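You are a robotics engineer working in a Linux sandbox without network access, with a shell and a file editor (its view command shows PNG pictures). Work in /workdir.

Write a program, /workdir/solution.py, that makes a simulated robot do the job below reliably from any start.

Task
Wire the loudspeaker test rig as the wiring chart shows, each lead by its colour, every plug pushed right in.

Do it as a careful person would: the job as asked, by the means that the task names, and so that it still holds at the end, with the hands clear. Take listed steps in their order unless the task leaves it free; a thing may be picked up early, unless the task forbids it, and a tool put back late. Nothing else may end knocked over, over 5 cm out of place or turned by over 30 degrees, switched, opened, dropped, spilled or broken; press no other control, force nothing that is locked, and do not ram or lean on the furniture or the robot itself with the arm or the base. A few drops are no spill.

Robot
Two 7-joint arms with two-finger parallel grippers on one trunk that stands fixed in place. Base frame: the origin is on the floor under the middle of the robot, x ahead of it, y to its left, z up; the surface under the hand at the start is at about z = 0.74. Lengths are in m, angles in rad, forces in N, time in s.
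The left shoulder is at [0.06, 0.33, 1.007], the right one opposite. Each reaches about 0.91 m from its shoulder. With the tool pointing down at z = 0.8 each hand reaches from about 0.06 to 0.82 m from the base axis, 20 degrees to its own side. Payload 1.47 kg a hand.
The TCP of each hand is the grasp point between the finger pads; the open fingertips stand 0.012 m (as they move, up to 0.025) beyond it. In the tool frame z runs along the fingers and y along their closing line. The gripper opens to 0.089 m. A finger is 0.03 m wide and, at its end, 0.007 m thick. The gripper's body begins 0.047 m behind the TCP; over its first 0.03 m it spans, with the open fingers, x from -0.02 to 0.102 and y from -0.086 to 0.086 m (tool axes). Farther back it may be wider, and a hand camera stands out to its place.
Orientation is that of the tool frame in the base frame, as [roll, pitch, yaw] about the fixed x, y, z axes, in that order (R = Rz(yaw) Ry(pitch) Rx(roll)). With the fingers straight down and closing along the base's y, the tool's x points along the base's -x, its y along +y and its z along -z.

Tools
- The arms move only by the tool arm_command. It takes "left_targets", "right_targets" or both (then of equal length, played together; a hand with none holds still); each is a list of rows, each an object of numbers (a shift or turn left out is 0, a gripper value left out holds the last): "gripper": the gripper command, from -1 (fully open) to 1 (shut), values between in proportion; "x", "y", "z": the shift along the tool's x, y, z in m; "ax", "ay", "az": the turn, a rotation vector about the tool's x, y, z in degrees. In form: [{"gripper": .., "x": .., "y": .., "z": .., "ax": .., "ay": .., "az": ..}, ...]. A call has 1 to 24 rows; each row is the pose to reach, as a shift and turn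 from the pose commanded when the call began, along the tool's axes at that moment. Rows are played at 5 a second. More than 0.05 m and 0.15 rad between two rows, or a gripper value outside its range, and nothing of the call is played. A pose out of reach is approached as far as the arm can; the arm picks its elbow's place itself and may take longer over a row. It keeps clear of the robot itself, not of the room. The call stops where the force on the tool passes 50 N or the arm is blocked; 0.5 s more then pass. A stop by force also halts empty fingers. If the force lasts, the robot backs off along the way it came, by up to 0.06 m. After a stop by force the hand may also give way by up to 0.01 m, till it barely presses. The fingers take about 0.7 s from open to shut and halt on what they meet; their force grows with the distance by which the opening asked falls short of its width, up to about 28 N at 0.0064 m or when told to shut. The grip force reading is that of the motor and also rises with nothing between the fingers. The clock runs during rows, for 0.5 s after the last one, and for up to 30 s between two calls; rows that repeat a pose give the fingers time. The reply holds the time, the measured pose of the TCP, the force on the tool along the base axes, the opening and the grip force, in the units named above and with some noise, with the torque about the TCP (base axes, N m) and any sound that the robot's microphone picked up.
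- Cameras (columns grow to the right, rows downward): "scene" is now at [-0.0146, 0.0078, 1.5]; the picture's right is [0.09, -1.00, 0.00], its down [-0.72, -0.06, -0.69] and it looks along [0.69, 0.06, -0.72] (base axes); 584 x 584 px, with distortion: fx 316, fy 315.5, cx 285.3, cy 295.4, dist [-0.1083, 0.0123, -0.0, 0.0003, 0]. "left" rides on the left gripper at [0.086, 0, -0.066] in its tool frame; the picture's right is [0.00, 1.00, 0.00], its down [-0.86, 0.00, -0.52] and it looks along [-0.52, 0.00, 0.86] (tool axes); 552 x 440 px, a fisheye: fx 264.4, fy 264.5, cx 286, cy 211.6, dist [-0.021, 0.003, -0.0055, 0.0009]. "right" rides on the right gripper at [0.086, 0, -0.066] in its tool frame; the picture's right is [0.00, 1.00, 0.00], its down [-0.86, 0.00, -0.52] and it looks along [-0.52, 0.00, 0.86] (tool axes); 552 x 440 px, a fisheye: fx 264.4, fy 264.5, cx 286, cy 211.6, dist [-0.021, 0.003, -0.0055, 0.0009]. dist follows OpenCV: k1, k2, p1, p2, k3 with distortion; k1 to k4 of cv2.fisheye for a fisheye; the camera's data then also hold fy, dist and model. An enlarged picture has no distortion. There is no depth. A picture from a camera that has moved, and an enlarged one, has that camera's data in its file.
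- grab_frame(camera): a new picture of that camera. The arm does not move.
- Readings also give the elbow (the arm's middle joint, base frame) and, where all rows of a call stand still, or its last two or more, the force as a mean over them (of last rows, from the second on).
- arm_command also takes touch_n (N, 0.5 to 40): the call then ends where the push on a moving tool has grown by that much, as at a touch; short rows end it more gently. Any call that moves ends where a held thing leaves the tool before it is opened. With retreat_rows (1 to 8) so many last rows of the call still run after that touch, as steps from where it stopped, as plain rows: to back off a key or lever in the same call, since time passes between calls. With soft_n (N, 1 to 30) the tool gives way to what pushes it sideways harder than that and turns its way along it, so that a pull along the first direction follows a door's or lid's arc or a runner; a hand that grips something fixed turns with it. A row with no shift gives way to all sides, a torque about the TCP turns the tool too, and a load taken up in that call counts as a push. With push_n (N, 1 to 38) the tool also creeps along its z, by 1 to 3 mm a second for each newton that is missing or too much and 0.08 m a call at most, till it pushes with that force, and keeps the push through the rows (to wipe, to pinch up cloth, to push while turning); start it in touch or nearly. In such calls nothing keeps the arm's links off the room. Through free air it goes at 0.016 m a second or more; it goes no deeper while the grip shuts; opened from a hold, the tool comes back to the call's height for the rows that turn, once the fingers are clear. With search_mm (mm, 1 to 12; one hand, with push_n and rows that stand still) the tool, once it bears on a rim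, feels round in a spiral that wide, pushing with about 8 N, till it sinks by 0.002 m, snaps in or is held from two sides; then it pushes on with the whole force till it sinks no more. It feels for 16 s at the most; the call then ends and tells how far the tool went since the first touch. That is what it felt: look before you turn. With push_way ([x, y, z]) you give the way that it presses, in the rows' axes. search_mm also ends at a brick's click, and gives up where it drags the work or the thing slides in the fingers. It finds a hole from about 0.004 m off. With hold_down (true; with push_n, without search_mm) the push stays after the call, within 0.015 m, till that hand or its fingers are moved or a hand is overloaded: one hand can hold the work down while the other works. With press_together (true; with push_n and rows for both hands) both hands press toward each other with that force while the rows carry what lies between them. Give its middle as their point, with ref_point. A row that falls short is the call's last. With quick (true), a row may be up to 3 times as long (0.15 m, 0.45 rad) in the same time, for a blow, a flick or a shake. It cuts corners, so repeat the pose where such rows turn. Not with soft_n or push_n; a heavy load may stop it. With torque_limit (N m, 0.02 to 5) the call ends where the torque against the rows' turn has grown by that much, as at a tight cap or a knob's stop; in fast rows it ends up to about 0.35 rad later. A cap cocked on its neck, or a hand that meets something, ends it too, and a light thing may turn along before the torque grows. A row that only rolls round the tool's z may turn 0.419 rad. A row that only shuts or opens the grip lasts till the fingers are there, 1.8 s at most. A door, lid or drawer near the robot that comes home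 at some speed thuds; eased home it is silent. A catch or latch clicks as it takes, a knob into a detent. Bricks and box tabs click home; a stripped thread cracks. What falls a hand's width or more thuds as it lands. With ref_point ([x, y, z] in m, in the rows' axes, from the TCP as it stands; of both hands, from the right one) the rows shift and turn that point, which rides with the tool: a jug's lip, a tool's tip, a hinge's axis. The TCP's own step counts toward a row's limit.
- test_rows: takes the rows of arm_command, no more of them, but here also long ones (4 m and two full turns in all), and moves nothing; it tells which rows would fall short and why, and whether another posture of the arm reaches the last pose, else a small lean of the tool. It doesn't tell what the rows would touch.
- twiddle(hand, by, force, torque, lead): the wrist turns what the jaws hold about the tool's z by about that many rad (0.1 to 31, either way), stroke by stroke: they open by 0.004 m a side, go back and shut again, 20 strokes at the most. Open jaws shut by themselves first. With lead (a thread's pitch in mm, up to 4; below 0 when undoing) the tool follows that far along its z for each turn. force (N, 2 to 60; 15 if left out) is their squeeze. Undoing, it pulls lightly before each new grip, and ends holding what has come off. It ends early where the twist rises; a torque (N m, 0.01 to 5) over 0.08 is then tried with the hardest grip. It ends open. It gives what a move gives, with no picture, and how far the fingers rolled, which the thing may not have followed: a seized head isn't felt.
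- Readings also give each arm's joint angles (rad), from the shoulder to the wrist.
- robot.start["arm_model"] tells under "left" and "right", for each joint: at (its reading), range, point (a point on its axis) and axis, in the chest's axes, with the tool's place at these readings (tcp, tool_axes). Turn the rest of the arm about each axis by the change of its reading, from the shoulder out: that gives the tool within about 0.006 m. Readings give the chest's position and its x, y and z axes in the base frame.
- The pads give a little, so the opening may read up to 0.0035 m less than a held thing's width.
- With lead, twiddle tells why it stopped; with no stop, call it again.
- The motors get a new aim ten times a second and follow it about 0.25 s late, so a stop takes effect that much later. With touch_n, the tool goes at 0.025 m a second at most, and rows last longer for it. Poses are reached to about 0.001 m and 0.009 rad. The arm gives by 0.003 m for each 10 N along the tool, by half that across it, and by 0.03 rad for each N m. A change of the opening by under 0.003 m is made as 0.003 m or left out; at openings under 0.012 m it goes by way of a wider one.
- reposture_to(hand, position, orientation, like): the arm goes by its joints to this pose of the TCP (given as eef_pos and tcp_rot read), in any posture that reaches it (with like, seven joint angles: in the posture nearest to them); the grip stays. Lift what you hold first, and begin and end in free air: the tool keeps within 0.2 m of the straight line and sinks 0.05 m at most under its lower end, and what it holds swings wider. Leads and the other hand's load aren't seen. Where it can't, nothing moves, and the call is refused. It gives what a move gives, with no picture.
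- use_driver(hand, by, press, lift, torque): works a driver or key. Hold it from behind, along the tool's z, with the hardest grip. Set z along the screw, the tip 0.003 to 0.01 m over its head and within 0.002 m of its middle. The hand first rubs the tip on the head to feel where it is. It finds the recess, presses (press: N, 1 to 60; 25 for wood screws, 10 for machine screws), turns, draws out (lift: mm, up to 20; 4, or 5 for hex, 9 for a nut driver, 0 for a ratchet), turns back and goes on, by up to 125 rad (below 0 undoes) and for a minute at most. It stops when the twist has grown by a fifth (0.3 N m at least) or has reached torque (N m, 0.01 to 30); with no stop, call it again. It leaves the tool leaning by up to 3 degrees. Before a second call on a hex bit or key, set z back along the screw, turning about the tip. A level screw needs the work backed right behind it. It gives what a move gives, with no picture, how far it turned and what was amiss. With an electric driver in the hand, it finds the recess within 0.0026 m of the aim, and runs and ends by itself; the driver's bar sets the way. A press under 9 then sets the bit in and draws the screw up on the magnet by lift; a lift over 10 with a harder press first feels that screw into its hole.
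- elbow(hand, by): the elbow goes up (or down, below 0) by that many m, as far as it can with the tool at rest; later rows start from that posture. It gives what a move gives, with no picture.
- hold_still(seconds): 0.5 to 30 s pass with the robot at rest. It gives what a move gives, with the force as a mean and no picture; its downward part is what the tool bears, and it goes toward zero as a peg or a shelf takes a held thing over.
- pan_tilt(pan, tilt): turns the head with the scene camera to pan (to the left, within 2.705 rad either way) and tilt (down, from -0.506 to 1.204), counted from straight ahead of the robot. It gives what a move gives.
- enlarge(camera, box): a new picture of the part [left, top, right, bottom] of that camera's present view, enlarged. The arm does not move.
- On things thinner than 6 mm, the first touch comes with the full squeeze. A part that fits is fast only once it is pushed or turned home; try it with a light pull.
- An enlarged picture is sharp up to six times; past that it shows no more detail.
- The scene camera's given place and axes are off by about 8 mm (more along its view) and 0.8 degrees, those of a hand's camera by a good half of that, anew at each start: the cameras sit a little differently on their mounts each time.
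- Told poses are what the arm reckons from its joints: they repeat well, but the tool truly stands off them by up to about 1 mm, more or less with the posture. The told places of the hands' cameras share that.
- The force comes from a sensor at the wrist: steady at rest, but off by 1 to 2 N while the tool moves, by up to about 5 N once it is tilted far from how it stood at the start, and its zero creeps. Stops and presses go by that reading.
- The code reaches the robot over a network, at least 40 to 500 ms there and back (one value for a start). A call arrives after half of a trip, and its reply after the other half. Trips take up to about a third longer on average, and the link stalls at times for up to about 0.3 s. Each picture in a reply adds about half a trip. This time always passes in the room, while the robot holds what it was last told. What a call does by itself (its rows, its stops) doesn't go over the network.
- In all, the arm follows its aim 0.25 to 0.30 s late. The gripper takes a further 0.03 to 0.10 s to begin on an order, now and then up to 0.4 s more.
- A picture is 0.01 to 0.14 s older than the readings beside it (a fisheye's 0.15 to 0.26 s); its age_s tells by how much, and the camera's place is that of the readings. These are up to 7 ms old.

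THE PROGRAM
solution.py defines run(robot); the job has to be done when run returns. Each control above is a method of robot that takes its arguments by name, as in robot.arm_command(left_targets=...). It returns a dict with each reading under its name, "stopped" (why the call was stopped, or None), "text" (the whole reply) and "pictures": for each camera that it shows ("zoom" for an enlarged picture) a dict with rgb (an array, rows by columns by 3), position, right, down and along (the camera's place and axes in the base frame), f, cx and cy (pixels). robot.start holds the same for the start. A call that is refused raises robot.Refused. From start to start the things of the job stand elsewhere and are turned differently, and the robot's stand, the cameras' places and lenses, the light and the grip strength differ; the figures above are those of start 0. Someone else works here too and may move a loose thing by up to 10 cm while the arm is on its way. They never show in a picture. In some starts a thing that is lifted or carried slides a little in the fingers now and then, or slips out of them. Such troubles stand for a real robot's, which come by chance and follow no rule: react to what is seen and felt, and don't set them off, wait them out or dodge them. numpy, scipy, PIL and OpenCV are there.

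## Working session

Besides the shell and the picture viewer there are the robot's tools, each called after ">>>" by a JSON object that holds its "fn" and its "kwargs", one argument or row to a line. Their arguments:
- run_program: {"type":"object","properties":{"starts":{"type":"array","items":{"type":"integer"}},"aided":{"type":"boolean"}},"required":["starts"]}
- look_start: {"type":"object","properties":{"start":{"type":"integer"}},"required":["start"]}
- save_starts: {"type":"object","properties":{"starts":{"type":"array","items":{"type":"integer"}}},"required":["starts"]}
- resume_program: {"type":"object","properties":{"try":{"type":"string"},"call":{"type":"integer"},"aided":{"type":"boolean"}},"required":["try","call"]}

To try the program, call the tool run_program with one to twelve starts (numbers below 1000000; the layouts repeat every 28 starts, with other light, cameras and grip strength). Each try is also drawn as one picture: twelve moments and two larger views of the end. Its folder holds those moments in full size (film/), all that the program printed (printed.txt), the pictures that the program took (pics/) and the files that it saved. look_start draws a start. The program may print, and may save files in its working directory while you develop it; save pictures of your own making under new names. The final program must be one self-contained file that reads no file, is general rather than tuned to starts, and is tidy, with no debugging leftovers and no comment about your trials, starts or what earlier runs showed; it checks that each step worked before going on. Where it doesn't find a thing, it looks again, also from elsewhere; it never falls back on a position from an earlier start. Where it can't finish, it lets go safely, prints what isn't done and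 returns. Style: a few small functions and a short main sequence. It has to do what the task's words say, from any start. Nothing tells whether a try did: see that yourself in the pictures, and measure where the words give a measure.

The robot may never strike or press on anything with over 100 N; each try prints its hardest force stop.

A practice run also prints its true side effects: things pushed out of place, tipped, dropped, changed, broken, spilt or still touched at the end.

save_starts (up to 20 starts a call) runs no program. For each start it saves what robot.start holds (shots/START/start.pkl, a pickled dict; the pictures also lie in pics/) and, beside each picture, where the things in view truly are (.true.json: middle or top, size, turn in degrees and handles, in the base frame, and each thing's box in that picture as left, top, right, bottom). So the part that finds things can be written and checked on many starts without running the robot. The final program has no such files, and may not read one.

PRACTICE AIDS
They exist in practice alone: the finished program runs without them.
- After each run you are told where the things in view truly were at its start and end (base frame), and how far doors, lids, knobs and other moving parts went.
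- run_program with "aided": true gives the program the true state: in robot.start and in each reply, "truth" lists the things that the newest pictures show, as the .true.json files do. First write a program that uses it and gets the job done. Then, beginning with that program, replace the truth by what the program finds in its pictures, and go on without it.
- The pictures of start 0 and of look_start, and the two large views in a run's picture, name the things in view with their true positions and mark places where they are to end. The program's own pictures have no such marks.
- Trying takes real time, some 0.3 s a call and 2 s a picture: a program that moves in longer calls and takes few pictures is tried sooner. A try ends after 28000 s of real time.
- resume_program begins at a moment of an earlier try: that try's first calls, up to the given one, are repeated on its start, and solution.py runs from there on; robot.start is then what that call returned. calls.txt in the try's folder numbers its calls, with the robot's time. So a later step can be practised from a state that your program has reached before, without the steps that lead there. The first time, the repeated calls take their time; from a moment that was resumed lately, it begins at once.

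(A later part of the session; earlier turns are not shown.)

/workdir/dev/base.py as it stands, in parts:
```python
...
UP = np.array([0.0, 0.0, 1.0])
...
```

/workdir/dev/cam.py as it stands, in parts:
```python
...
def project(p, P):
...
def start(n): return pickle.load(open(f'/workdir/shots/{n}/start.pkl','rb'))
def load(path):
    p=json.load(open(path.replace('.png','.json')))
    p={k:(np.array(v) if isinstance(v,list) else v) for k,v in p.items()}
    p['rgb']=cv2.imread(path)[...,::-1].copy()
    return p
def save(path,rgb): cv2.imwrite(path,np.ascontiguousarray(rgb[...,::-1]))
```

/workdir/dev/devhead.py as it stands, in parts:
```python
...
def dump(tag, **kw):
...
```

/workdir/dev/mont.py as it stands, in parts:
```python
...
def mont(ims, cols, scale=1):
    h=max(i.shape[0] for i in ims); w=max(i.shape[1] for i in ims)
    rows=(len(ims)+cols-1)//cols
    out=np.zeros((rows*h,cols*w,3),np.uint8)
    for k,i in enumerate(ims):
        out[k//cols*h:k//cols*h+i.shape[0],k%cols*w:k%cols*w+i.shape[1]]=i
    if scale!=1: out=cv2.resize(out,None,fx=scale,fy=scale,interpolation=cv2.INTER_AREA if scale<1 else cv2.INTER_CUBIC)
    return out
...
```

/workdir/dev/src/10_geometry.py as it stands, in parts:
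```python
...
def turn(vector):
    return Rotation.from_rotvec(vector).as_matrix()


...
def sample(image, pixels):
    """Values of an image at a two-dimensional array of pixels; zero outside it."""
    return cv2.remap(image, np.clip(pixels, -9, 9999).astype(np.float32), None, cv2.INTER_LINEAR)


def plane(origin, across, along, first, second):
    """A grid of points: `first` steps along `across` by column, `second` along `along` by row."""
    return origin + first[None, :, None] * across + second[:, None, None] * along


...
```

```bash
cd /workdir && cat dev/src/*.py && cat dev/build.py dev/devhead.py
```

```text
"""Wire the loudspeaker test rig as its chart shows.

The rig is found in the first pictures, a hand's camera is calibrated on its
sockets and the chart is read.  Then, lead by lead, each plug is found, taken
by its barrel, stood upright over its socket, aimed by sight and pushed home.
"""
from collections import namedtuple
from itertools import product

import cv2
import numpy as np
from scipy.ndimage import map_coordinates
from scipy.optimize import least_squares
from scipy.spatial.transform import Rotation

UP = np.array([0.0, 0.0, 1.0])

# The rig, in its own frame: u along the row of sockets from the first one,
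# v toward the chart, w up from the lids.
SOCKET_U = np.array([0, 34, 99, 133, 167, 232, 266, 300, 334, 399, 433, 467]) / 1000
LIDS = [(-0.027, 0.061, (45, 80, 135)), (0.072, 0.194, (185, 180, 160)),
        (0.205, 0.361, (45, 45, 50)), (0.372, 0.494, (115, 130, 140))]
LID_FRONT, LID_BACK, RIG_HEIGHT = -0.041, 0.058, 0.046
TABLE_Z = 0.74

# The plugs: metal pin, coloured barrel, black strain relief.
BARREL, RELIEF = 0.028, 0.010
Kind = namedtuple('Kind', 'rgb radius pin pin_radius')
KINDS = {'green': Kind((30, 130, 60), 0.006, 0.014, 0.00175),
         'white': Kind((220, 220, 220), 0.006, 0.014, 0.00175),
         'yellow': Kind((210, 165, 25), 0.006, 0.014, 0.00175),
         'purple': Kind((115, 50, 160), 0.006, 0.014, 0.00175),
         'red': Kind((185, 35, 35), 0.007, 0.030, 0.0032),
         'blue': Kind((30, 80, 185), 0.007, 0.030, 0.0032)}

# The hand, in the tool frame.
CAMERA_AT = np.array([0.086, 0.0, -0.066])
CAMERA_AXES = np.array([[0, 1, 0], [-0.8563, 0, -0.5165], [-0.5165, 0, 0.8563]]).T
FINGER_END, FINGER_HALF, FULL_GAP = 0.0245, 0.015, 0.089
HAND_BALLS = np.array(
    [(0, side * y, z, r) for side in (-1, 1) for y, z, r in
     [(0.018, -0.025, 0.015), (0.05, -0.05, 0.017), (0.022, -0.09, 0.037), (0.015, -0.125, 0.037)]]
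    + [(0, 0, -0.18, 0.045), (0, 0, -0.25, 0.05), (0.086, 0, -0.066, 0.022)])


class Trouble(Exception):
    """A step did not work."""
# ---------------------------------------------------------------- geometry

def unit(v):
    return v / np.maximum(np.linalg.norm(v, axis=-1, keepdims=True), 1e-12)


def level(heading):
    """The level unit vector at this heading."""
    return np.stack([np.cos(heading), np.sin(heading), np.zeros_like(heading)], -1)


def heading_of(v):
    return np.arctan2(v[..., 1], v[..., 0])


def tool_axes(heading, tilt):
    """The tool with its camera toward `heading`, its fingers swung up that way by `tilt`."""
    out = level(heading)
    x = np.cos(tilt) * out + np.sin(tilt) * UP
    z = np.sin(tilt) * out - np.cos(tilt) * UP
    return np.column_stack([x, np.cross(z, x), z])


def turn(vector):
    return Rotation.from_rotvec(vector).as_matrix()


def turn_of(matrix):
    return Rotation.from_matrix(matrix).as_rotvec()


def between(start, end, count):
    """`count` poses on the straight way from one pose to another, the last being `end`."""
    t = np.arange(1, count + 1)[:, None] / count
    return start[0] + t * (end[0] - start[0]), start[1] @ turn(t * turn_of(start[1].T @ end[1]))


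def climb(score, start, spread, rounds=7, count=160):
    """Maximise `score`, which rates many rows of parameters at once."""
    random = np.random.default_rng(0)
    mean, cover = np.array(start, float), np.diag(np.square(spread))
    for _ in range(rounds):
        tries = random.multivariate_normal(mean, cover, count, method='cholesky')
        tries[0] = mean
        best = tries[np.argsort(-score(tries))[:count // 8]]
        mean, cover = best.mean(0), 0.8 * np.cov(best.T) + 0.2 * cover
    return mean, score(mean[None])[0]


def project(picture, points):
    """The pixels at which a picture shows these points."""
    d = points - picture['position']
    x, y, z = d @ picture['right'], d @ picture['down'], d @ picture['along']
    k, r = picture.get('dist'), np.hypot(x, y) + 1e-12
    if picture.get('model') == 'fisheye':
        t = np.arctan2(r, z)
        bent = t * np.polyval([k[3], k[2], k[1], k[0], 1], t * t)
    else:
        bent = r / np.maximum(z, 1e-6)
        if k is not None:
            bent = bent * np.polyval([k[4], k[1], k[0], 1], bent * bent)
    return np.stack([picture['cx'] + picture['f'] * bent * x / r,
                     picture['cy'] + picture.get('fy', picture['f']) * bent * y / r], -1)


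def within(picture, points, border=0):
    pixels, size = project(picture, points), np.array(picture['rgb'].shape[1::-1])
    return np.all((pixels > border) & (pixels < size - 1 - border), -1)


def sample(image, pixels):
    """Values of an image at a two-dimensional array of pixels; zero outside it."""
    return cv2.remap(image, np.clip(pixels, -9, 9999).astype(np.float32), None, cv2.INTER_LINEAR)


def plane(origin, across, along, first, second):
    """A grid of points: `first` steps along `across` by column, `second` along `along` by row."""
    return origin + first[None, :, None] * across + second[:, None, None] * along


def remount(picture, error):
    """The picture with its camera shifted and turned by `error`, in the camera's axes."""
    axes = np.column_stack([picture['right'], picture['down'], picture['along']])
    right, down, along = (axes @ turn(error[3:])).T
    return dict(picture, position=picture['position'] + axes @ error[:3], right=right, down=down, along=along)
# ---------------------------------------------------------------- arms

class Chain:
    """An arm's kinematics, for many postures at once."""

    def __init__(self, start, side):
        model, chest = start['arm_model'][side], np.array(start['chest axes'])
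        self.zero, self.limits = np.array(model['at']), np.array(model['range'])
        self.points = np.array(model['point']) @ chest + start['chest position']
        self.axes = unit(np.array(model['axis']) @ chest)
        self.tcp = np.array(model['tcp']) @ chest + start['chest position']
        self.tool = (np.array(model['tool_axes']) @ chest).T
        self.cross = np.array([np.cross(np.eye(3), axis) for axis in self.axes])

    def forward(self, q):
        """The tool's place and axes, and each joint's point and axis."""
        angle = (q - self.zero)[..., None, None]
        turns = np.eye(3) + np.sin(angle) * self.cross + (1 - np.cos(angle)) * (self.cross @ self.cross)
        axes, shift, points, joints = np.eye(3), np.zeros((len(q), 3)), [], []
        for i in range(7):
            points.append(axes @ self.points[i] + shift)
            axes = axes @ turns[:, i]
            joints.append(axes @ self.axes[i])
            shift = points[i] - axes @ self.points[i]
        return axes @ self.tcp + shift, axes @ self.tool, np.stack(points, 1), np.stack(joints, 1)

    def follow(self, q, place, axes, steps=3):
        """The postures at which the least joint motion from `q` reaches these poses, and by how much they miss."""
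        for step in range(steps + 1):
            tcp, tool, points, joints = self.forward(q)
            miss = np.hstack([place - tcp, 0.3 * turn_of(axes @ tool.swapaxes(1, 2))])
            if step < steps:
                rates = np.concatenate([np.cross(joints, tcp[:, None] - points), 0.3 * joints], 2)
                square = rates.swapaxes(1, 2) @ rates + 3e-4 * np.eye(6)
                change = (rates @ np.linalg.solve(square, miss[..., None]))[..., 0]
                change *= np.minimum(1, 0.4 / (np.abs(change).max(1, keepdims=True) + 1e-9))
                q = np.clip(q + change, *self.limits.T)
        return q, np.linalg.norm(miss, axis=1)

    def postures(self, place, axes):
        """Postures for each pose with the elbow swung to several sides: an array poses by swings by joints."""
        bearing = heading_of(place - self.points[0])[:, None]
        hand = self.axes[0, 2].round()
        roll = (hand * (bearing - heading_of(axes[:, :, 0])[:, None]) + np.pi) % (2 * np.pi) - np.pi
        q = np.tile([0, 0.4, 0, 1.9, 0, 0.9, 0], (len(place), len(SWINGS), 1))
        q[..., 0], q[..., 2], q[..., 6] = hand * bearing + SWINGS, -SWINGS, roll
        shape = q.shape
        q, _ = self.follow(q.reshape(-1, 7), place.repeat(len(SWINGS), 0), axes.repeat(len(SWINGS), 0), 16)
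        return q.reshape(shape)

    def balls(self, q):
        """Centres and radii of balls that cover the arm and the hand, without the fingertips."""
        tcp, tool, points, joints = self.forward(q)
        elbow, wrist = points[:, 3], points[:, 5]
        bend = wrist + joints[:, 4] * np.sum((elbow - wrist) * joints[:, 4], 1, keepdims=True)
        links = [elbow + 0.065 * joints[:, 3], elbow - 0.065 * joints[:, 3], (bend + wrist) / 2, wrist]
        hand = tcp[:, None] + HAND_BALLS[:, :3] @ tool.swapaxes(1, 2)
        return np.concatenate([np.stack(links, 1), hand], 1), np.r_[0.055, 0.055, 0.06, 0.06, HAND_BALLS[:, 3]]


SWINGS = np.array([-1.0, -0.6, -0.3, 0.0, 0.3, 0.6, 1.0])


class Arm:
    """One arm with its hand and camera."""

    def __init__(self, robot, side):
        self.robot, self.side = robot, side
        self.chain = Chain(robot.start, side)
        self.reading = robot.start
        self.lens = robot.start['pictures'][side]
        self.mount_error = None
        self.parked = False

    def read(self, name):
        return np.array(self.reading[f'{self.side}_{name}'])

    @property
    def pose(self):
        return self.read('eef_pos'), Rotation.from_euler('xyz', self.read('tcp_rot')).as_matrix()

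    def play(self, places, axes, gap=None, **options):
        """Run through these poses, one a row."""
        place, tool = self.pose
        steps = np.hstack([(places - place) @ tool, np.degrees(turn_of(tool.T @ axes))])
        rows = [dict(zip(('x', 'y', 'z', 'ax', 'ay', 'az'), step)) for step in steps.tolist()]
        if gap is not None:
            rows[0]['gripper'] = float(1 - 2 * gap / FULL_GAP)
        self.reading = self.robot.arm_command(**{f'{self.side}_targets': rows}, **options)
        self.parked = False

    def move(self, *way, gap=None, step=0.04):
        """Go straight from pose to pose and come to rest."""
        parts = []
        for start, end in zip((self.pose,) + way, way):
            size = max(np.linalg.norm(end[0] - start[0]) / step, np.linalg.norm(turn_of(start[1].T @ end[1])) / 0.13)
            parts.append(between(start, end, int(size) + 1))
        places, axes = (np.concatenate(rows + (rows[-1][-1:],)) for rows in zip(*parts))
        for part in np.array_split(np.arange(len(places)), (len(places) + 21) // 22):
            self.play(places[part], axes[part], gap)
            gap = None
            log('   move', self.side, len(part), 'off', self.pose[0] - places[part[-1]], 'q', self.read('joint angles'), 'elbow', self.read('elbow'))  # DEV
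            if self.reading['stopped'] or np.linalg.norm(self.pose[0] - places[part[-1]]) > 0.015:
                raise Trouble(f'the {self.side} arm did not get there')

    def shift(self, by, **options):
        place, axes = self.pose
        self.move((place + by, axes), **options)

    def feel(self, by, force, step=0.003):
        """Go by this much or until the hand is pushed back with `force`; tells whether it was."""
        place, axes = self.pose
        count = min(int(np.linalg.norm(by) / step) + 1, 24)
        self.play(*between((place, axes), (place + by, axes), count), touch_n=force)
        return bool(self.reading['stopped'])

    def grip(self, gap):
        place, axes = self.pose
        self.play(place[None], axes[None], gap)

    def swing(self, pose, posture):
        """Go by the joints to a pose, in the given posture."""
        try:
            self.reading = self.robot.reposture_to(
                hand=self.side, position=pose[0].tolist(), like=posture.tolist(),
                orientation=Rotation.from_matrix(pose[1]).as_euler('xyz').tolist())
        except self.robot.Refused as refusal:
            raise Trouble(str(refusal))
        self.parked = False
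        log('   swing', self.side, 'off', self.pose[0] - pose[0], 'q', self.read('joint angles'), 'dq', self.read('joint angles') - posture, 'elbow', self.read('elbow'))  # DEV
        if self.reading['stopped']:
            raise Trouble(f'the {self.side} arm was stopped')

    def snap(self, points=None, margin=12):
        """A picture as it comes: the whole view, or enlarged round these points."""
        if points is None:
            return self.robot.grab_frame(camera=self.side)['pictures'][self.side]
        place, tool = self.pose
        right, down, along = (tool @ CAMERA_AXES).T
        lens = dict(self.lens, position=place + tool @ CAMERA_AT, right=right, down=down, along=along)
        return enlarge(self.robot, self.side, remount(lens, self.mount_error), points, margin)

    def look(self, points=None, margin=12):
        """A picture with the camera's true place."""
        return remount(self.snap(points, margin), self.mount_error)


def enlarge(robot, camera, lens, points, margin):
    """The part of a camera's view that holds these points."""
    pixels, size = project(lens, np.asarray(points)), np.array(lens['rgb'].shape[1::-1])
    half = np.clip(np.ptp(pixels, axis=0).max() / 2 + margin, 46, 200)
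    middle = np.clip((pixels.min(0) + pixels.max(0)) / 2, half, size - half)
    box = np.r_[middle - half, middle + half].round().astype(int)
    return robot.enlarge(camera=camera, box=box.tolist())['pictures']['zoom']
import sys,glob,re
final='final' in sys.argv
parts=[open(f).read() for f in sorted(glob.glob('/workdir/dev/src/*.py'))]
s='\n\n'.join(parts)
if final:
    s=''.join(l for l in s.splitlines(True) if '# DEV' not in l)
else:
    s=s.replace('\nUP = ',open('/workdir/dev/devhead.py').read()+'\nUP = ',1)
    for a in sys.argv[1:]:
        if a.endswith('.py'): s+='\n\n'+open('/workdir/dev/'+a).read()
open('/workdir/dev/sol.py' if 'lib' in sys.argv else '/workdir/solution.py','w').write(s)

import pickle, time, os
np.set_printoptions(precision=4, suppress=True, linewidth=200)
_log = open('log.txt', 'w') if __name__ != 'sol' else None
_dump = []
NOW = {}
def log(*a):
    print('[%s #%s c%.0f]' % (NOW.get('t'), NOW.get('n'), time.process_time()), *a, file=_log, flush=True)
def dump(tag, **kw):
    if _log is None: return
    def slim(v):
        if isinstance(v, dict): return {k: (cv2.imencode('.png', x)[1] if k == 'rgb' else slim(x)) for k, x in v.items() if k not in ('maps',)}
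        if isinstance(v, list): return [slim(x) for x in v]
        if hasattr(v, '_asdict'): return dict(v._asdict())
        return v
    _dump.append(1)
    pickle.dump(slim(dict(kw, t=NOW.get('t'), truth=NOW.get('truth'))), open('d%03d_%s.pkl' % (len(_dump), tag), 'wb'))
class Spy:
    def __init__(s, robot): s._r = robot; NOW['n'] = 0
    def __getattr__(s, name):
        f = getattr(s._r, name)
        if name in ('start', 'Refused'): return f
        def call(**kw):
            NOW['n'] += 1
            r = f(**kw)
            NOW['t'] = r.get('time_s', NOW.get('t')); NOW['truth'] = r.get('truth')
            odd = {k: v for k, v in r.items() if v is not None and not k.startswith(('left_', 'right_', 'chest', 'head', 'time', 'text', 'truth', 'pictures', 'taken', 'left joints', 'right joints', 'hardest', 'stops so far'))}
            if 'as was asked' in str(odd.get('stopped')): odd.pop('stopped')
            if odd and name not in ('enlarge', 'grab_frame'): log('   !', name, odd)
            return r
        return call
```

```bash
cd /workdir && cat dev/cam.py dev/ba0.py dev/base.py dev/mont.py; nproc; free -g
```

```text
import numpy as np, cv2, pickle, json
def project(p, P):
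    P=np.asarray(P,float)
    d=P-np.asarray(p['position'])
    x=d@np.asarray(p['right']); y=d@np.asarray(p['down']); z=d@np.asarray(p['along'])
    m=p.get('model'); k=p.get('dist')
    if m=='fisheye':
        r=np.hypot(x,y)+1e-12; th=np.arctan2(r,z); t2=th*th
        td=th*(1+t2*(k[0]+t2*(k[1]+t2*(k[2]+t2*k[3]))))
        u,v=x/r*td,y/r*td
    else:
        z=np.maximum(z,1e-6)
        u,v=x/z,y/z
        if m=='radial':
            r2=u*u+v*v; s=1+r2*(k[0]+r2*(k[1]+r2*k[4]))
            u,v=u*s+2*k[2]*u*v+k[3]*(r2+2*u*u), v*s+k[2]*(r2+2*v*v)+2*k[3]*u*v
    return np.stack([p['cx']+p['f']*u,p['cy']+p.get('fy',p['f'])*v],-1)
def ortho(p,z,x0,x1,y0,y1,res):
    xs=np.arange(x1,x0,-res); ys=np.arange(y1,y0,-res)
    X,Y=np.meshgrid(xs,ys,indexing='ij')
    uv=project(p,np.stack([X,Y,np.full_like(X,z)],-1)).astype(np.float32)
    return cv2.remap(np.ascontiguousarray(p['rgb']),uv[...,0],uv[...,1],cv2.INTER_CUBIC)
def start(n): return pickle.load(open(f'/workdir/shots/{n}/start.pkl','rb'))
def load(path):
    p=json.load(open(path.replace('.png','.json')))
    p={k:(np.array(v) if isinstance(v,list) else v) for k,v in p.items()}
    p['rgb']=cv2.imread(path)[...,::-1].copy()
    return p
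def save(path,rgb): cv2.imwrite(path,np.ascontiguousarray(rgb[...,::-1]))
from cam import *
from mont import mont
from scipy.optimize import least_squares
from scipy.spatial.transform import Rotation as Rot
P='/workdir/runs/005_start1/pics/'
pics=[load(P+n+'_zoom.png') for n in ['005','008','012','017','020','024']]+[load(P+n+'_right.png') for n in ['004','007','011','019','023','026','031','036']]
def patch(p,c,half,res):
    g=np.arange(-half,half+res/2,res); X,Y=np.meshgrid(g,g)
    uv=project(p,np.stack([c[0]+X,c[1]+Y,np.full_like(X,c[2])],-1)).astype(np.float32)
    return cv2.remap(p['rgb'],uv[...,0],uv[...,1],cv2.INTER_CUBIC),uv
def ring(p,c,search=0.012,rad=0.0085,res=0.0004):
    im,uv=patch(p,c,search+rad,res)
    H,W=p['rgb'].shape[:2]
    g=cv2.GaussianBlur(im.astype(np.float32).mean(2),(0,0),0.7)
    n=int(round(rad/res)); yy,xx=np.mgrid[-n:n+1,-n:n+1]; r=np.hypot(xx,yy)
    disk=(r<=n).astype(np.float32); N=disk.sum()
    f=lambda a,k: cv2.filter2D(a,-1,k)[n:-n,n:-n]
    m=f(g,disk/N); var=f(g*g,disk/N)-m*m; ex=0
    for k in range(0,n):
        K=((r>k-(k==0))&(r<=k+1)).astype(np.float32); ex=ex+K.sum()/N*(f(g,K/K.sum())-m)**2
    s=ex/(var+20)
    i,j=np.unravel_index(s.argmax(),s.shape)
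    if not(0<i<s.shape[0]-1 and 0<j<s.shape[1]-1): return None,0,im
    di=(s[i-1,j]-s[i+1,j])/(2*(s[i-1,j]-2*s[i,j]+s[i+1,j])); dj=(s[i,j-1]-s[i,j+1])/(2*(s[i,j-1]-2*s[i,j]+s[i,j+1]))
    q=c+np.array([(j+dj)*res-search,(i+di)*res-search,0])
    u=project(p,q)
    if not(15<u[0]<W-15 and 15<u[1]<H-15): return None,0,im
    return u,s[i,j],im
def fix(p,e):
    R=np.column_stack([p['right'],p['down'],p['along']]); U,_,V=np.linalg.svd(R); R=U@V
    q=dict(p); q['position']=p['position']+R@e[:3]; R=R@Rot.from_rotvec(e[3:]).as_matrix()
    q['right'],q['down'],q['along']=R.T; return q
S=np.array([[x,-0.029,z] for x,z in [(0.289,.79),(0.323,.79),(0.391,.79),(0.425,.79),(0.459,.79),(0.524,.79),(0.558,.79),(0.592,.79),(0.626,.79),(0.69,.78),(0.724,.78),(0.758,.78)]])
e=np.zeros(6)
for it in range(3):
    obs=[]
    for k,p in enumerate(pics):
        for i in range(12):
            u,s,im=ring(fix(p,e),S[i],0.012 if it==0 else 0.004)
            if s>0.6: obs.append((k,i,u))
    def res(v):
        F=[fix(p,v[:6]) for p in pics]; T=v[6:].reshape(-1,3)
        return np.r_[np.concatenate([project(F[k],T[i])-u for k,i,u in obs]),v[:3]/0.005*0.5,v[3:6]/0.008*0.5]
    r=least_squares(res,np.r_[e,S.ravel()],loss='soft_l1',f_scale=0.7,x_scale=1e-3)
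    e=r.x[:6];S=r.x[6:].reshape(-1,3); print(len(obs),np.median(np.abs(r.fun)),np.abs(r.fun).max(),e.round(4))
print(S.round(4),np.bincount([o[1] for o in obs]))
ims=[]
for k,z in ((4,S[5,2]),(5,S[0,2]),(2,S[10,2])):
    ims.append(ortho(fix(pics[k],e),z,0.24,0.80,-0.08,0.07,0.0004).transpose(1,0,2)[:,::-1])
save('/workdir/view/a.png',np.vstack(ims))
import time
import cv2
import numpy as np
from scipy.spatial.transform import Rotation as Rot

UP = np.array([0.0, 0.0, 1.0])
def unit(v):
    v = np.asarray(v, float)
    return v / np.linalg.norm(v, axis=-1, keepdims=True)
def frame(z, x):
    z = unit(z); y = unit(np.cross(z, x))
    return np.column_stack([np.cross(y, z), y, z])
def grip_value(gap):
    return float(np.clip(1 - 2 * gap / 0.089, -1, 1))
def project(p, P):
    d = np.asarray(P, float) - p['position']
    x, y, z = d @ p['right'], d @ p['down'], d @ p['along']
    k = p.get('dist')
    if p.get('model') == 'fisheye':
        r = np.hypot(x, y) + 1e-12; th = np.arctan2(r, z); t2 = th * th
        td = th * (1 + t2 * (k[0] + t2 * (k[1] + t2 * (k[2] + t2 * k[3]))))
        u, v = x / r * td, y / r * td
    else:
        z = np.maximum(z, 1e-6)
        u, v = x / z, y / z
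        if p.get('model') == 'radial':
            r2 = u * u + v * v; s = 1 + r2 * (k[0] + r2 * (k[1] + r2 * k[4]))
            u, v = u * s, v * s
    return np.stack([p['cx'] + p['f'] * u, p['cy'] + p.get('fy', p['f']) * v], -1)

class Bot:
    def __init__(s, robot):
        s.robot = robot; s.r = robot.start; s.n = 0
        s.cmd = {h: s.pose(h) for h in ('left', 'right')}
        s.cams = {c: dict(p) for c, p in robot.start.get('pictures', {}).items()}
    def pose(s, h='right'):
        return np.array(s.r[h + '_eef_pos']), Rot.from_euler('xyz', s.r[h + '_tcp_rot']).as_matrix()
    def rows(s, h, poses, base=None):
        p0, R0 = base or s.cmd[h]; out = []
        for p, R in poses:
            d = R0.T @ (p - p0); w = np.degrees(Rot.from_matrix(R0.T @ R).as_rotvec())
            out.append(dict(zip(('x', 'y', 'z', 'ax', 'ay', 'az'), map(float, (*d, *w)))))
        return out
    def play(s, h, poses, gap=None, **kw):
        rows = s.rows(h, poses)
        if gap is not None: rows[0]['gripper'] = grip_value(gap)
        s.r = s.robot.arm_command(**{h + '_targets': rows}, **kw)
        p, R = s.pose(h)
        e = np.linalg.norm(p - poses[-1][0]); a = Rot.from_matrix(R.T @ poses[-1][1]).magnitude()
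        s.cmd[h] = poses[-1] if not s.r['stopped'] and e < 0.004 and a < 0.03 and 'push_n' not in kw else (p, R)
        log('play', h, len(rows), 't', s.r['time_s'], 'err %.4f %.4f' % (e, a), 'stop', s.r['stopped'], 'F', s.r[h + '_force'], 'gap', s.r[h + '_finger_gap'], s.r[h+'_finger_force'], 'q', s.r[h + '_joint angles'], {k:v for k,v in s.r.items() if not k.startswith(('left','right','chest','head','time','text','truth','pictures','stopped'))})
        return s.r
    def go(s, h, *way, gap=None, step=0.04, turn=0.13, **kw):
        poses = []; p0, R0 = s.cmd[h]
        for p, R in way:
            p = np.asarray(p, float)
            w = Rot.from_matrix(R0.T @ R).as_rotvec()
            n = int(np.ceil(max(np.linalg.norm(p - p0) / step, np.linalg.norm(w) / turn, 1)))
            poses += [(p0 + (p - p0) * t, R0 @ Rot.from_rotvec(w * t).as_matrix()) for t in np.arange(1, n + 1) / n]
            p0, R0 = p, R
        for i in range(0, len(poses), 22):
            r = s.play(h, poses[i:i + 22], gap if i == 0 else None, **kw)
            if r['stopped']: break
        return r
    def zoom(s, cam, P, half, h=None):
        p = s.camera(cam)
        u, v = project(p, P)
        H, W = s.cams[cam]['rgb'].shape[:2]
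        box = [max(0, u - half), max(0, v - half), min(W, u + half), min(H, v + half)]
        return s.robot.enlarge(camera=cam, box=[int(round(b)) for b in box])['pictures']['zoom']
    def camera(s, cam):
        if cam not in s.cams: s.cams[cam] = s.robot.grab_frame(camera=cam)['pictures'][cam]
        p = dict(s.cams[cam])
        if cam != 'scene':
            t, R = s.pose(cam)
            p.update(position=t + R @ [0.086, 0, -0.066], right=R[:, 1], down=R @ [-0.8563, 0, -0.5165], along=R @ [-0.5165, 0, 0.8563])
        return p
def down(yaw, tilt=0.0):
    """tool x at heading yaw (deg); tool z leaned toward that heading by tilt (deg)."""
    y, t = np.radians([yaw, tilt]); h = np.array([np.cos(y), np.sin(y), 0])
    return frame(np.sin(t) * h - np.cos(t) * UP, np.cos(t) * h + np.sin(t) * UP)
_log = open('log.txt', 'w')
def log(*a):
    print(*a, file=_log, flush=True)
import sys, cv2, numpy as np
def mont(ims, cols, scale=1):
    h=max(i.shape[0] for i in ims); w=max(i.shape[1] for i in ims)
    rows=(len(ims)+cols-1)//cols
    out=np.zeros((rows*h,cols*w,3),np.uint8)
    for k,i in enumerate(ims):
        out[k//cols*h:k//cols*h+i.shape[0],k%cols*w:k%cols*w+i.shape[1]]=i
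    if scale!=1: out=cv2.resize(out,None,fx=scale,fy=scale,interpolation=cv2.INTER_AREA if scale<1 else cv2.INTER_CUBIC)
    return out
if __name__=='__main__':
    out,cols,scale=sys.argv[1],int(sys.argv[2]),float(sys.argv[3])
    cv2.imwrite(out,mont([cv2.imread(f) for f in sys.argv[4:]],cols,scale))
2
               total        used        free      shared  buff/cache   available
Mem:               3           0           3           0           0           3
Swap:              0           0           0
```

View /workdir/start0/pics/000_scene.png

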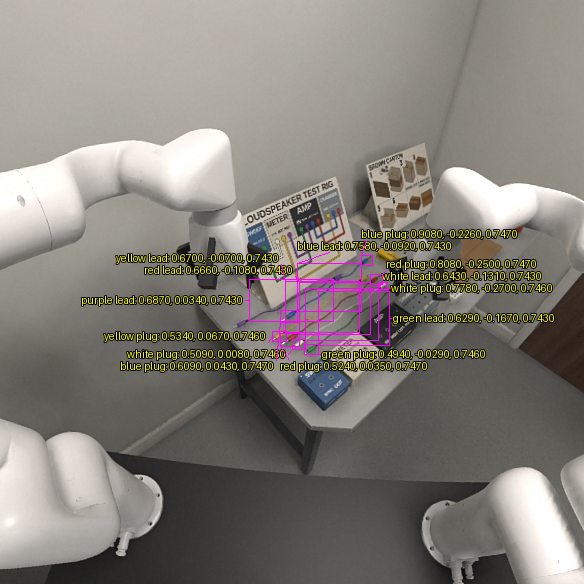

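```bash
cd /workdir && python3 dev/mont.py view/a.png 3 1 shots/1/pics/*.png shots/7/pics/*.png shots/20/pics/*.png; ls shots/1/pics; python3 -c "
import json;d=json.load(open('shots/1/pics/000_scene.true.json'));print(json.dumps(d)[:5000])"
```

```text
000_left.json
000_left.png
000_left.true.json
000_right.json
000_right.png
000_right.true.json
000_scene.json
000_scene.png
000_scene.true.json
{"time_s": 0.0, "things": [{"name": "green lead", "centre": [0.476, 0.083, 0.743], "corners": [[0.308, 0.085, 0.746], [0.308, 0.085, 0.746], [0.646, 0.083, 0.746], [0.646, 0.083, 0.746]], "top_z": 0.746, "box": [297, 250, 326, 353]}, {"name": "green plug", "centre": [0.284, 0.085, 0.746], "size": [0.012, 0.012, 0.052], "yaw": -93.0, "tilt": 90, "foot_top_z": [0.74, 0.752], "box": [291, 353, 299, 373]}, {"name": "green plug", "centre": [0.67, 0.083, 0.746], "size": [0.012, 0.012, 0.052], "yaw": 92.0, "tilt": 90, "foot_top_z": [0.74, 0.752], "box": [324, 238, 330, 250]}, {"name": "white lead", "centre": [0.551, 0.112, 0.743], "corners": [[0.382, 0.115, 0.746], [0.382, 0.115, 0.746], [0.72, 0.11, 0.746], [0.72, 0.11, 0.746]], "top_z": 0.746, "box": [292, 231, 321, 324]}, {"name": "white plug", "centre": [0.358, 0.115, 0.746], "size": [0.012, 0.012, 0.052], "yaw": -94.0, "tilt": 90, "foot_top_z": [0.74, 0.752], "box": [286, 324, 294, 342]}, {"name": "white plug", "centre": [0.744, 0.11, 0.746], "size": [0.012, 0.012, 0.052], "yaw": 91.0, "tilt": 90, "foot_top_z": [0.74, 0.752], "box": [319, 220, 324, 232]}, {"name": "red lead", "centre": [0.547, 0.145, 0.743], "corners": [[0.378, 0.145, 0.747], [0.378, 0.145, 0.747], [0.716, 0.145, 0.747], [0.716, 0.145, 0.747]], "top_z": 0.747, "box": [280, 229, 310, 322]}, {"name": "red plug", "centre": [0.346, 0.145, 0.747], "size": [0.014, 0.014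, 0.068], "yaw": -93.0, "tilt": 90, "foot_top_z": [0.74, 0.754], "box": [272, 322, 282, 347]}, {"name": "red plug", "centre": [0.748, 0.146, 0.747], "size": [0.014, 0.014, 0.068], "yaw": 92.0, "tilt": 90, "foot_top_z": [0.74, 0.754], "box": [307, 215, 314, 230]}, {"name": "yellow lead", "centre": [0.523, 0.175, 0.743], "corners": [[0.354, 0.175, 0.746], [0.354, 0.175, 0.746], [0.692, 0.175, 0.746], [0.692, 0.175, 0.746]], "top_z": 0.746, "box": [266, 233, 297, 328]}, {"name": "yellow plug", "centre": [0.33, 0.175, 0.746], "size": [0.012, 0.012, 0.052], "yaw": 102.0, "tilt": 90, "foot_top_z": [0.74, 0.752], "box": [260, 328, 267, 347]}, {"name": "yellow plug", "centre": [0.716, 0.175, 0.746], "size": [0.012, 0.012, 0.052], "yaw": 96.0, "tilt": 90, "foot_top_z": [0.74, 0.752], "box": [296, 222, 302, 235]}, {"name": "blue lead", "centre": [0.554, 0.213, 0.743], "corners": [[0.385, 0.216, 0.747], [0.385, 0.216, 0.747], [0.723, 0.211, 0.747], [0.723, 0.211, 0.747]], "top_z": 0.747, "box": [254, 224, 289, 314]}, {"name": "blue plug", "centre": [0.353, 0.217, 0.747], "size": [0.014, 0.014, 0.068], "yaw": -94.0, "tilt": 90, "foot_top_z": [0.74, 0.754], "box": [245, 314, 256, 337]}, {"name": "blue plug", "centre": [0.755, 0.21, 0.747], "size": [0.014, 0.014, 0.068], "yaw": 92.0, "tilt": 90, "foot_top_z": [0.74, 0.754], "box": [287, 210, 295, 225]}, {"name": "purple lead", "centre": [0.456, 0.231, 0.743], "corners": [[0.287, 0.233, 0.746], [0.287, 0.233, 0.746], [0.625, 0.229, 0.746], [0.625, 0.229, 0.746]], "top_z": 0.746, "box": [235, 246, 275, 347]}]}
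```

View /workdir/view/a.png

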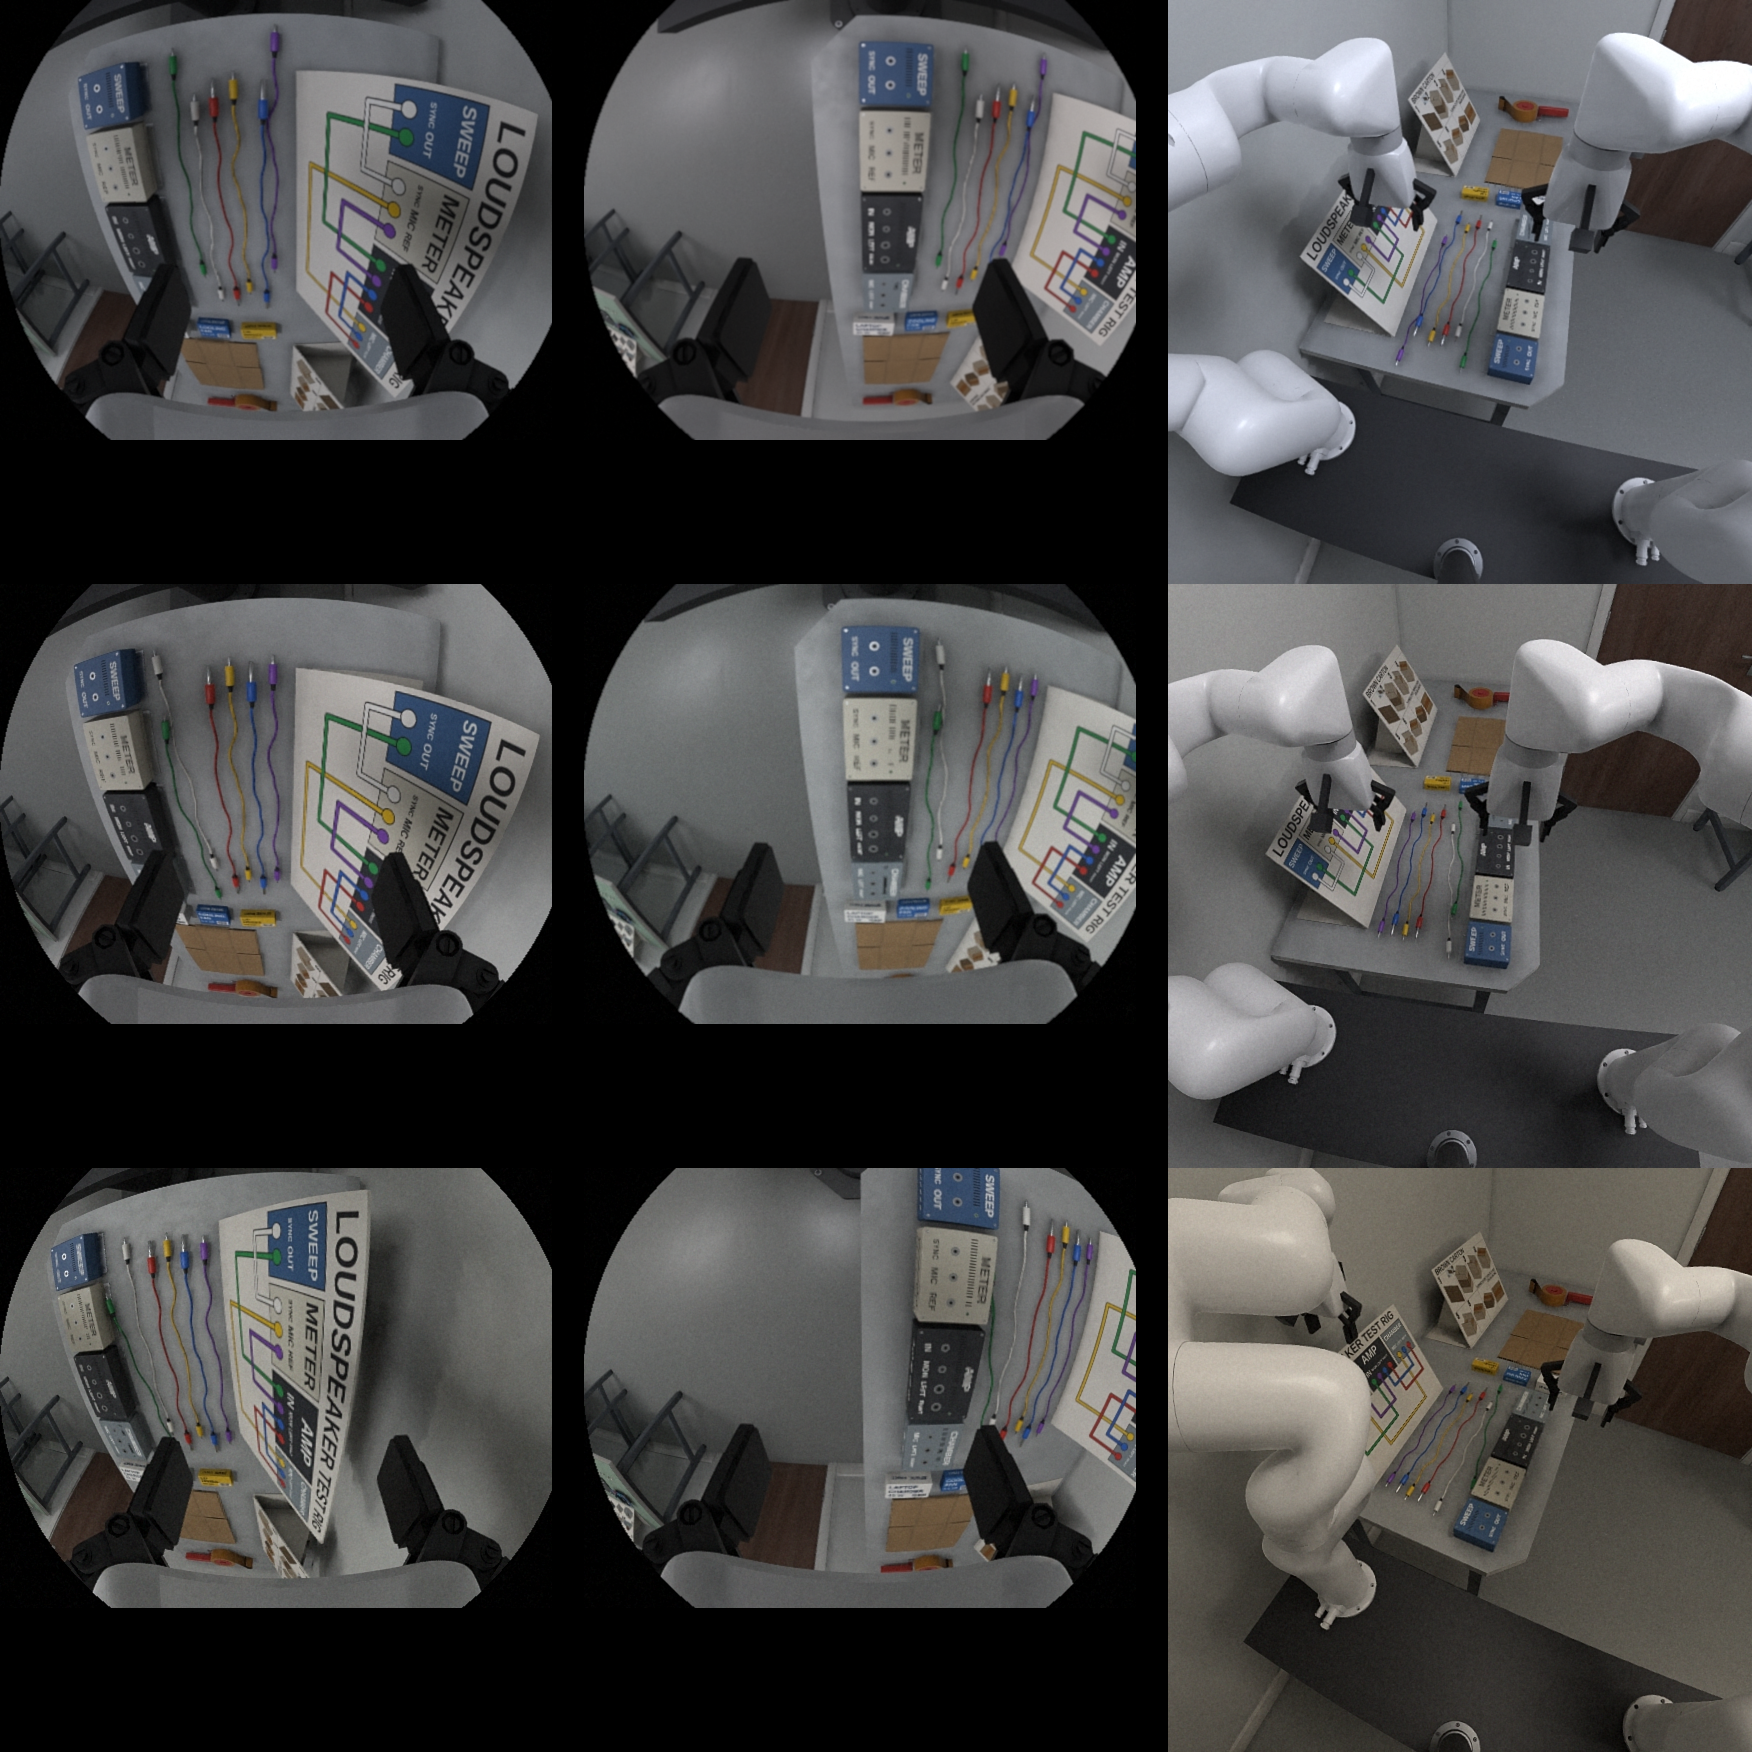

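```bash
cd /workdir && cat > dev/src/30_rig.py <<'EOF'
# ---------------------------------------------------------------- the rig and its chart

class Rig:
    """The row of boxes with its sockets, and the room that is left round it."""

    def __init__(self, origin, heading):
        self.origin, self.heading = np.array(origin), heading
        self.axes = turn(heading * UP)
        self.sockets = self.at(SOCKET_U[:, None] * [1, 0, 0])

    def at(self, local):
        return self.origin + np.asarray(local) @ self.axes.T

    def local(self, points):
        return (points - self.origin) @ self.axes


def match_lids(pictures, step=0.005):
    """The best fit of the four lids to the pictures as seen from above, and its score."""
    u, v = np.meshgrid(np.arange(-0.045, 0.51, step), np.arange(-0.06, 0.08, step))
    pattern = np.full(u.shape + (3,), 135, np.float32)
    for first, last, rgb in LIDS:
        pattern[(u > first) & (u < last) & (v > LID_FRONT) & (v < LID_BACK)] = rgb
    vivid = np.float32(2 * np.eye(3) - 0.5)
    middle, span = np.array([0.55, 0, TABLE_Z + RIG_HEIGHT]), np.arange(-0.65, 0.65, step)
    best = -1, None
    for heading in np.radians(np.arange(-90, 90, 2.0)):
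        axes = turn(heading * UP)
        grid = plane(middle, axes[:, 0], axes[:, 1], span, span)
        scores = [cv2.matchTemplate(sample(p['rgb'], project(p, grid)) @ vivid, pattern @ vivid, cv2.TM_CCOEFF_NORMED)
                  for p in pictures]
        score = np.sum(np.clip(scores, 0, 1) ** 2, 0)
        if score.max() > best[0]:
            corner = grid[np.unravel_index(score.argmax(), score.shape)]
            best = score.max(), Rig(corner - axes @ [u[0, 0], v[0, 0], 0], heading)
    return best
EOF
python3 dev/build.py lib && cat > dev/t_rig.py <<'EOF'
import time,pickle,sys
from sol import *
import cam
from mont import mont
ims=[];out={}
for n in range(28):
    s=cam.start(n); t=time.time()
    sc,rig=match_lids(list(s['pictures'].values()))
    print(n,round(sc,2),rig.origin,np.degrees(rig.heading).round(),round(time.time()-t,1), 'L',rig.local(np.array(s['left_eef_pos'])).round(2),'R',rig.local(np.array(s['right_eef_pos'])).round(2), np.array(s['left_joint angles']).round(1), np.array(s['left_elbow']).round(2))
    out[n]=(rig.origin,rig.heading)
    p=s['pictures']['right']
    g=plane(rig.origin,rig.axes[:,0],rig.axes[:,1],np.arange(-.06,.53,.0015),np.arange(.09,-.07,-.0015))
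    im=sample(p['rgb'],project(p,g))
    for u in SOCKET_U: cv2.circle(im,(int((u+.06)/.0015),60),1,(255,0,0),-1)
    ims.append(im)
cam.save('/workdir/view/a.png',mont(ims,4))
pickle.dump(out,open('rigs.pkl','wb'))
EOF
cd dev && python3 t_rig.py
```

```text
0 1.51 [ 0.3653 -0.0463  0.786 ] -46.0 4.1 L [-0.1   0.19  0.28] R [ 0.25 -0.04  0.21] [ 0.9 -0.3 -0.4  2.  -0.1  1.4 -2.6] [0.06 0.37 1.3 ]
1 1.14 [ 0.2912 -0.0391  0.786 ] 2.0 4.3 L [0.11 0.28 0.28] R [ 0.1  -0.02  0.31] [ 0.3 -0.5 -0.1  2.2 -0.   1.4 -2.9] [-0.02  0.36  1.29]
2 1.07 [0.29  0.025 0.786] 0.0 4.2 L [0.18 0.32 0.26] R [ 0.17 -0.01  0.31] [-1.  -0.4  0.8  2.   0.3  1.4  2.9] [0.06 0.25 1.29]
3 0.87 [0.3   0.02  0.786] 0.0 4.5 L [0.16 0.42 0.25] R [ 0.16 -0.02  0.23] [-1.1 -0.3  0.7  2.1  0.2  1.3  2.7] [0.07 0.28 1.3 ]
4 0.91 [0.29  0.02  0.786] 0.0 4.4 L [0.14 0.32 0.23] R [ 0.17 -0.05  0.22] [-0.6 -0.4  0.5  2.3  0.2  1.3  2.9] [0.01 0.26 1.29]
5 1.2 [ 0.2962 -0.0389  0.786 ] 2.0 4.4 L [0.17 0.33 0.25] R [ 0.08 -0.05  0.31] [ 0.4 -0.3 -0.3  2.1 -0.1  1.3 -3. ] [0.03 0.36 1.3 ]
6 1.09 [0.295 0.015 0.786] 0.0 4.6 L [0.07 0.39 0.32] R [ 0.09 -0.06  0.28] [-1.1 -0.7  0.6  2.1  0.3  1.6  2.5] [0.01 0.19 1.26]
7 1.12 [ 0.29  -0.03   0.786] 0.0 4.5 L [0.1  0.28 0.27] R [ 0.1  -0.01  0.28] [ 0.4 -0.5 -0.1  2.2 -0.   1.4 -2.9] [-0.02  0.36  1.29]
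8 0.87 [ 0.2967 -0.0328  0.786 ] 4.0 4.5 L [0.11 0.28 0.31] R [ 0.15 -0.07  0.24] [ 0.3 -0.5 -0.1  2.1 -0.   1.5 -2.9] [-0.02  0.36  1.29]
9 1.07 [0.34  0.105 0.786] 0.0 4.6 L [0.06 0.4  0.25] R [ 0.12 -0.09  0.24] [-1.3 -0.4  0.7  2.2  0.3  1.3  2.4] [0.06 0.24 1.29]
10 1.24 [0.3   0.07  0.786] 0.0 4.6 L [0.09 0.38 0.28] R [ 0.09 -0.03  0.26] [-0.6 -0.4  0.2  2.2  0.1  1.4  2.7] [-0.    0.28  1.29]
11 1.17 [0.345 0.12  0.786] 0.0 4.6 L [0.08 0.36 0.22] R [ 0.05 -0.09  0.28] [-1.3 -0.4  0.8  2.2  0.3  1.3  2.5] [0.07 0.24 1.29]
12 0.78 [ 0.295 -0.03   0.786] 0.0 4.7 L [0.19 0.43 0.22] R [ 0.16 -0.02  0.21] [-0.7 -0.2  0.5  2.1  0.1  1.2  2.9] [0.07 0.31 1.3 ]
13 0.97 [0.29  0.015 0.786] 0.0 4.6 L [0.08 0.37 0.28] R [ 0.17 -0.05  0.22] [-0.8 -0.6  0.4  2.2  0.3  1.5  2.7] [-0.02  0.22  1.27]
14 1.17 [0.295 0.02  0.786] 0.0 4.7 L [0.15 0.33 0.31] R [ 0.23 -0.07  0.25] [-1.1 -0.5  0.8  2.   0.3  1.5  2.8] [0.04 0.22 1.28]
15 1.19 [0.295 0.115 0.786] 0.0 4.4 L [0.08 0.37 0.29] R [ 0.17 -0.1   0.25] [-0.7 -0.4  0.2  2.2  0.1  1.4  2.6] [0.   0.27 1.29]
16 1.12 [0.29  0.02  0.786] 0.0 4.3 L [0.16 0.44 0.23] R [ 0.1  -0.07  0.31] [-1.2 -0.3  0.8  2.1  0.2  1.3  2.6] [0.07 0.26 1.3 ]
17 1.09 [0.29  0.115 0.786] 0.0 4.6 L [0.09 0.41 0.32] R [ 0.16 -0.03  0.23] [-1.1 -0.4  0.5  2.   0.2  1.5  2.4] [0.05 0.26 1.29]
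18 1.27 [ 0.2608 -0.1611  0.786 ] -46.0 4.6 L [0.02 0.26 0.3 ] R [ 0.27 -0.02  0.26] [ 0.4  0.1  0.3  1.5 -0.   1.5 -2.4] [0.14 0.28 1.29]
19 1.16 [0.345 0.075 0.786] 0.0 4.9 L [0.12 0.37 0.24] R [ 0.05 -0.05  0.3 ] [-0.7 -0.2  0.4  2.1  0.1  1.3  2.8] [0.06 0.3  1.3 ]
20 0.99 [0.299  0.1188 0.786 ] -2.0 4.6 L [0.11 0.4  0.32] R [ 0.17 -0.1   0.26] [-1.5 -0.4  0.8  1.9  0.3  1.5  2.4] [0.09 0.25 1.29]
21 1.1 [ 0.295 -0.035  0.786] 0.0 4.6 L [0.24 0.37 0.25] R [ 0.09 -0.01  0.31] [-1.7 -0.4  1.5  1.8  0.4  1.4  2.9] [0.12 0.24 1.28]
22 1.09 [ 0.3   -0.04   0.786] 0.0 4.4 L [0.1  0.4  0.28] R [0.09 0.01 0.28] [-1.1 -0.7  0.7  2.2  0.4  1.5  2.6] [0.01 0.18 1.26]
23 1.03 [0.295 0.075 0.786] 0.0 4.4 L [0.12 0.42 0.23] R [ 0.17 -0.1   0.23] [-1.3 -0.4  0.8  2.2  0.3  1.3  2.4] [0.07 0.23 1.29]
24 1.13 [ 0.3   -0.035  0.786] 0.0 4.4 L [0.18 0.4  0.28] R [ 0.09 -0.03  0.27] [-0.9 -0.3  0.7  2.   0.2  1.4  2.9] [0.06 0.28 1.3 ]
25 1.01 [0.29  0.025 0.786] 0.0 4.7 L [0.06 0.36 0.31] R [ 0.17 -0.05  0.26] [-1.  -0.8  0.5  2.2  0.3  1.6  2.6] [-0.01  0.18  1.25]
26 1.22 [0.295 0.025 0.786] 0.0 4.5 L [0.11 0.39 0.26] R [ 0.09 -0.06  0.29] [-1.2 -0.6  0.7  2.2  0.4  1.4  2.5] [0.04 0.2  1.27]
27 1.06 [0.345 0.065 0.786] 0.0 4.6 L [0.06 0.42 0.29] R [ 0.05 -0.1   0.28] [-0.8 -0.3  0.3  2.1  0.1  1.4  2.6] [0.03 0.28 1.3 ]
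```

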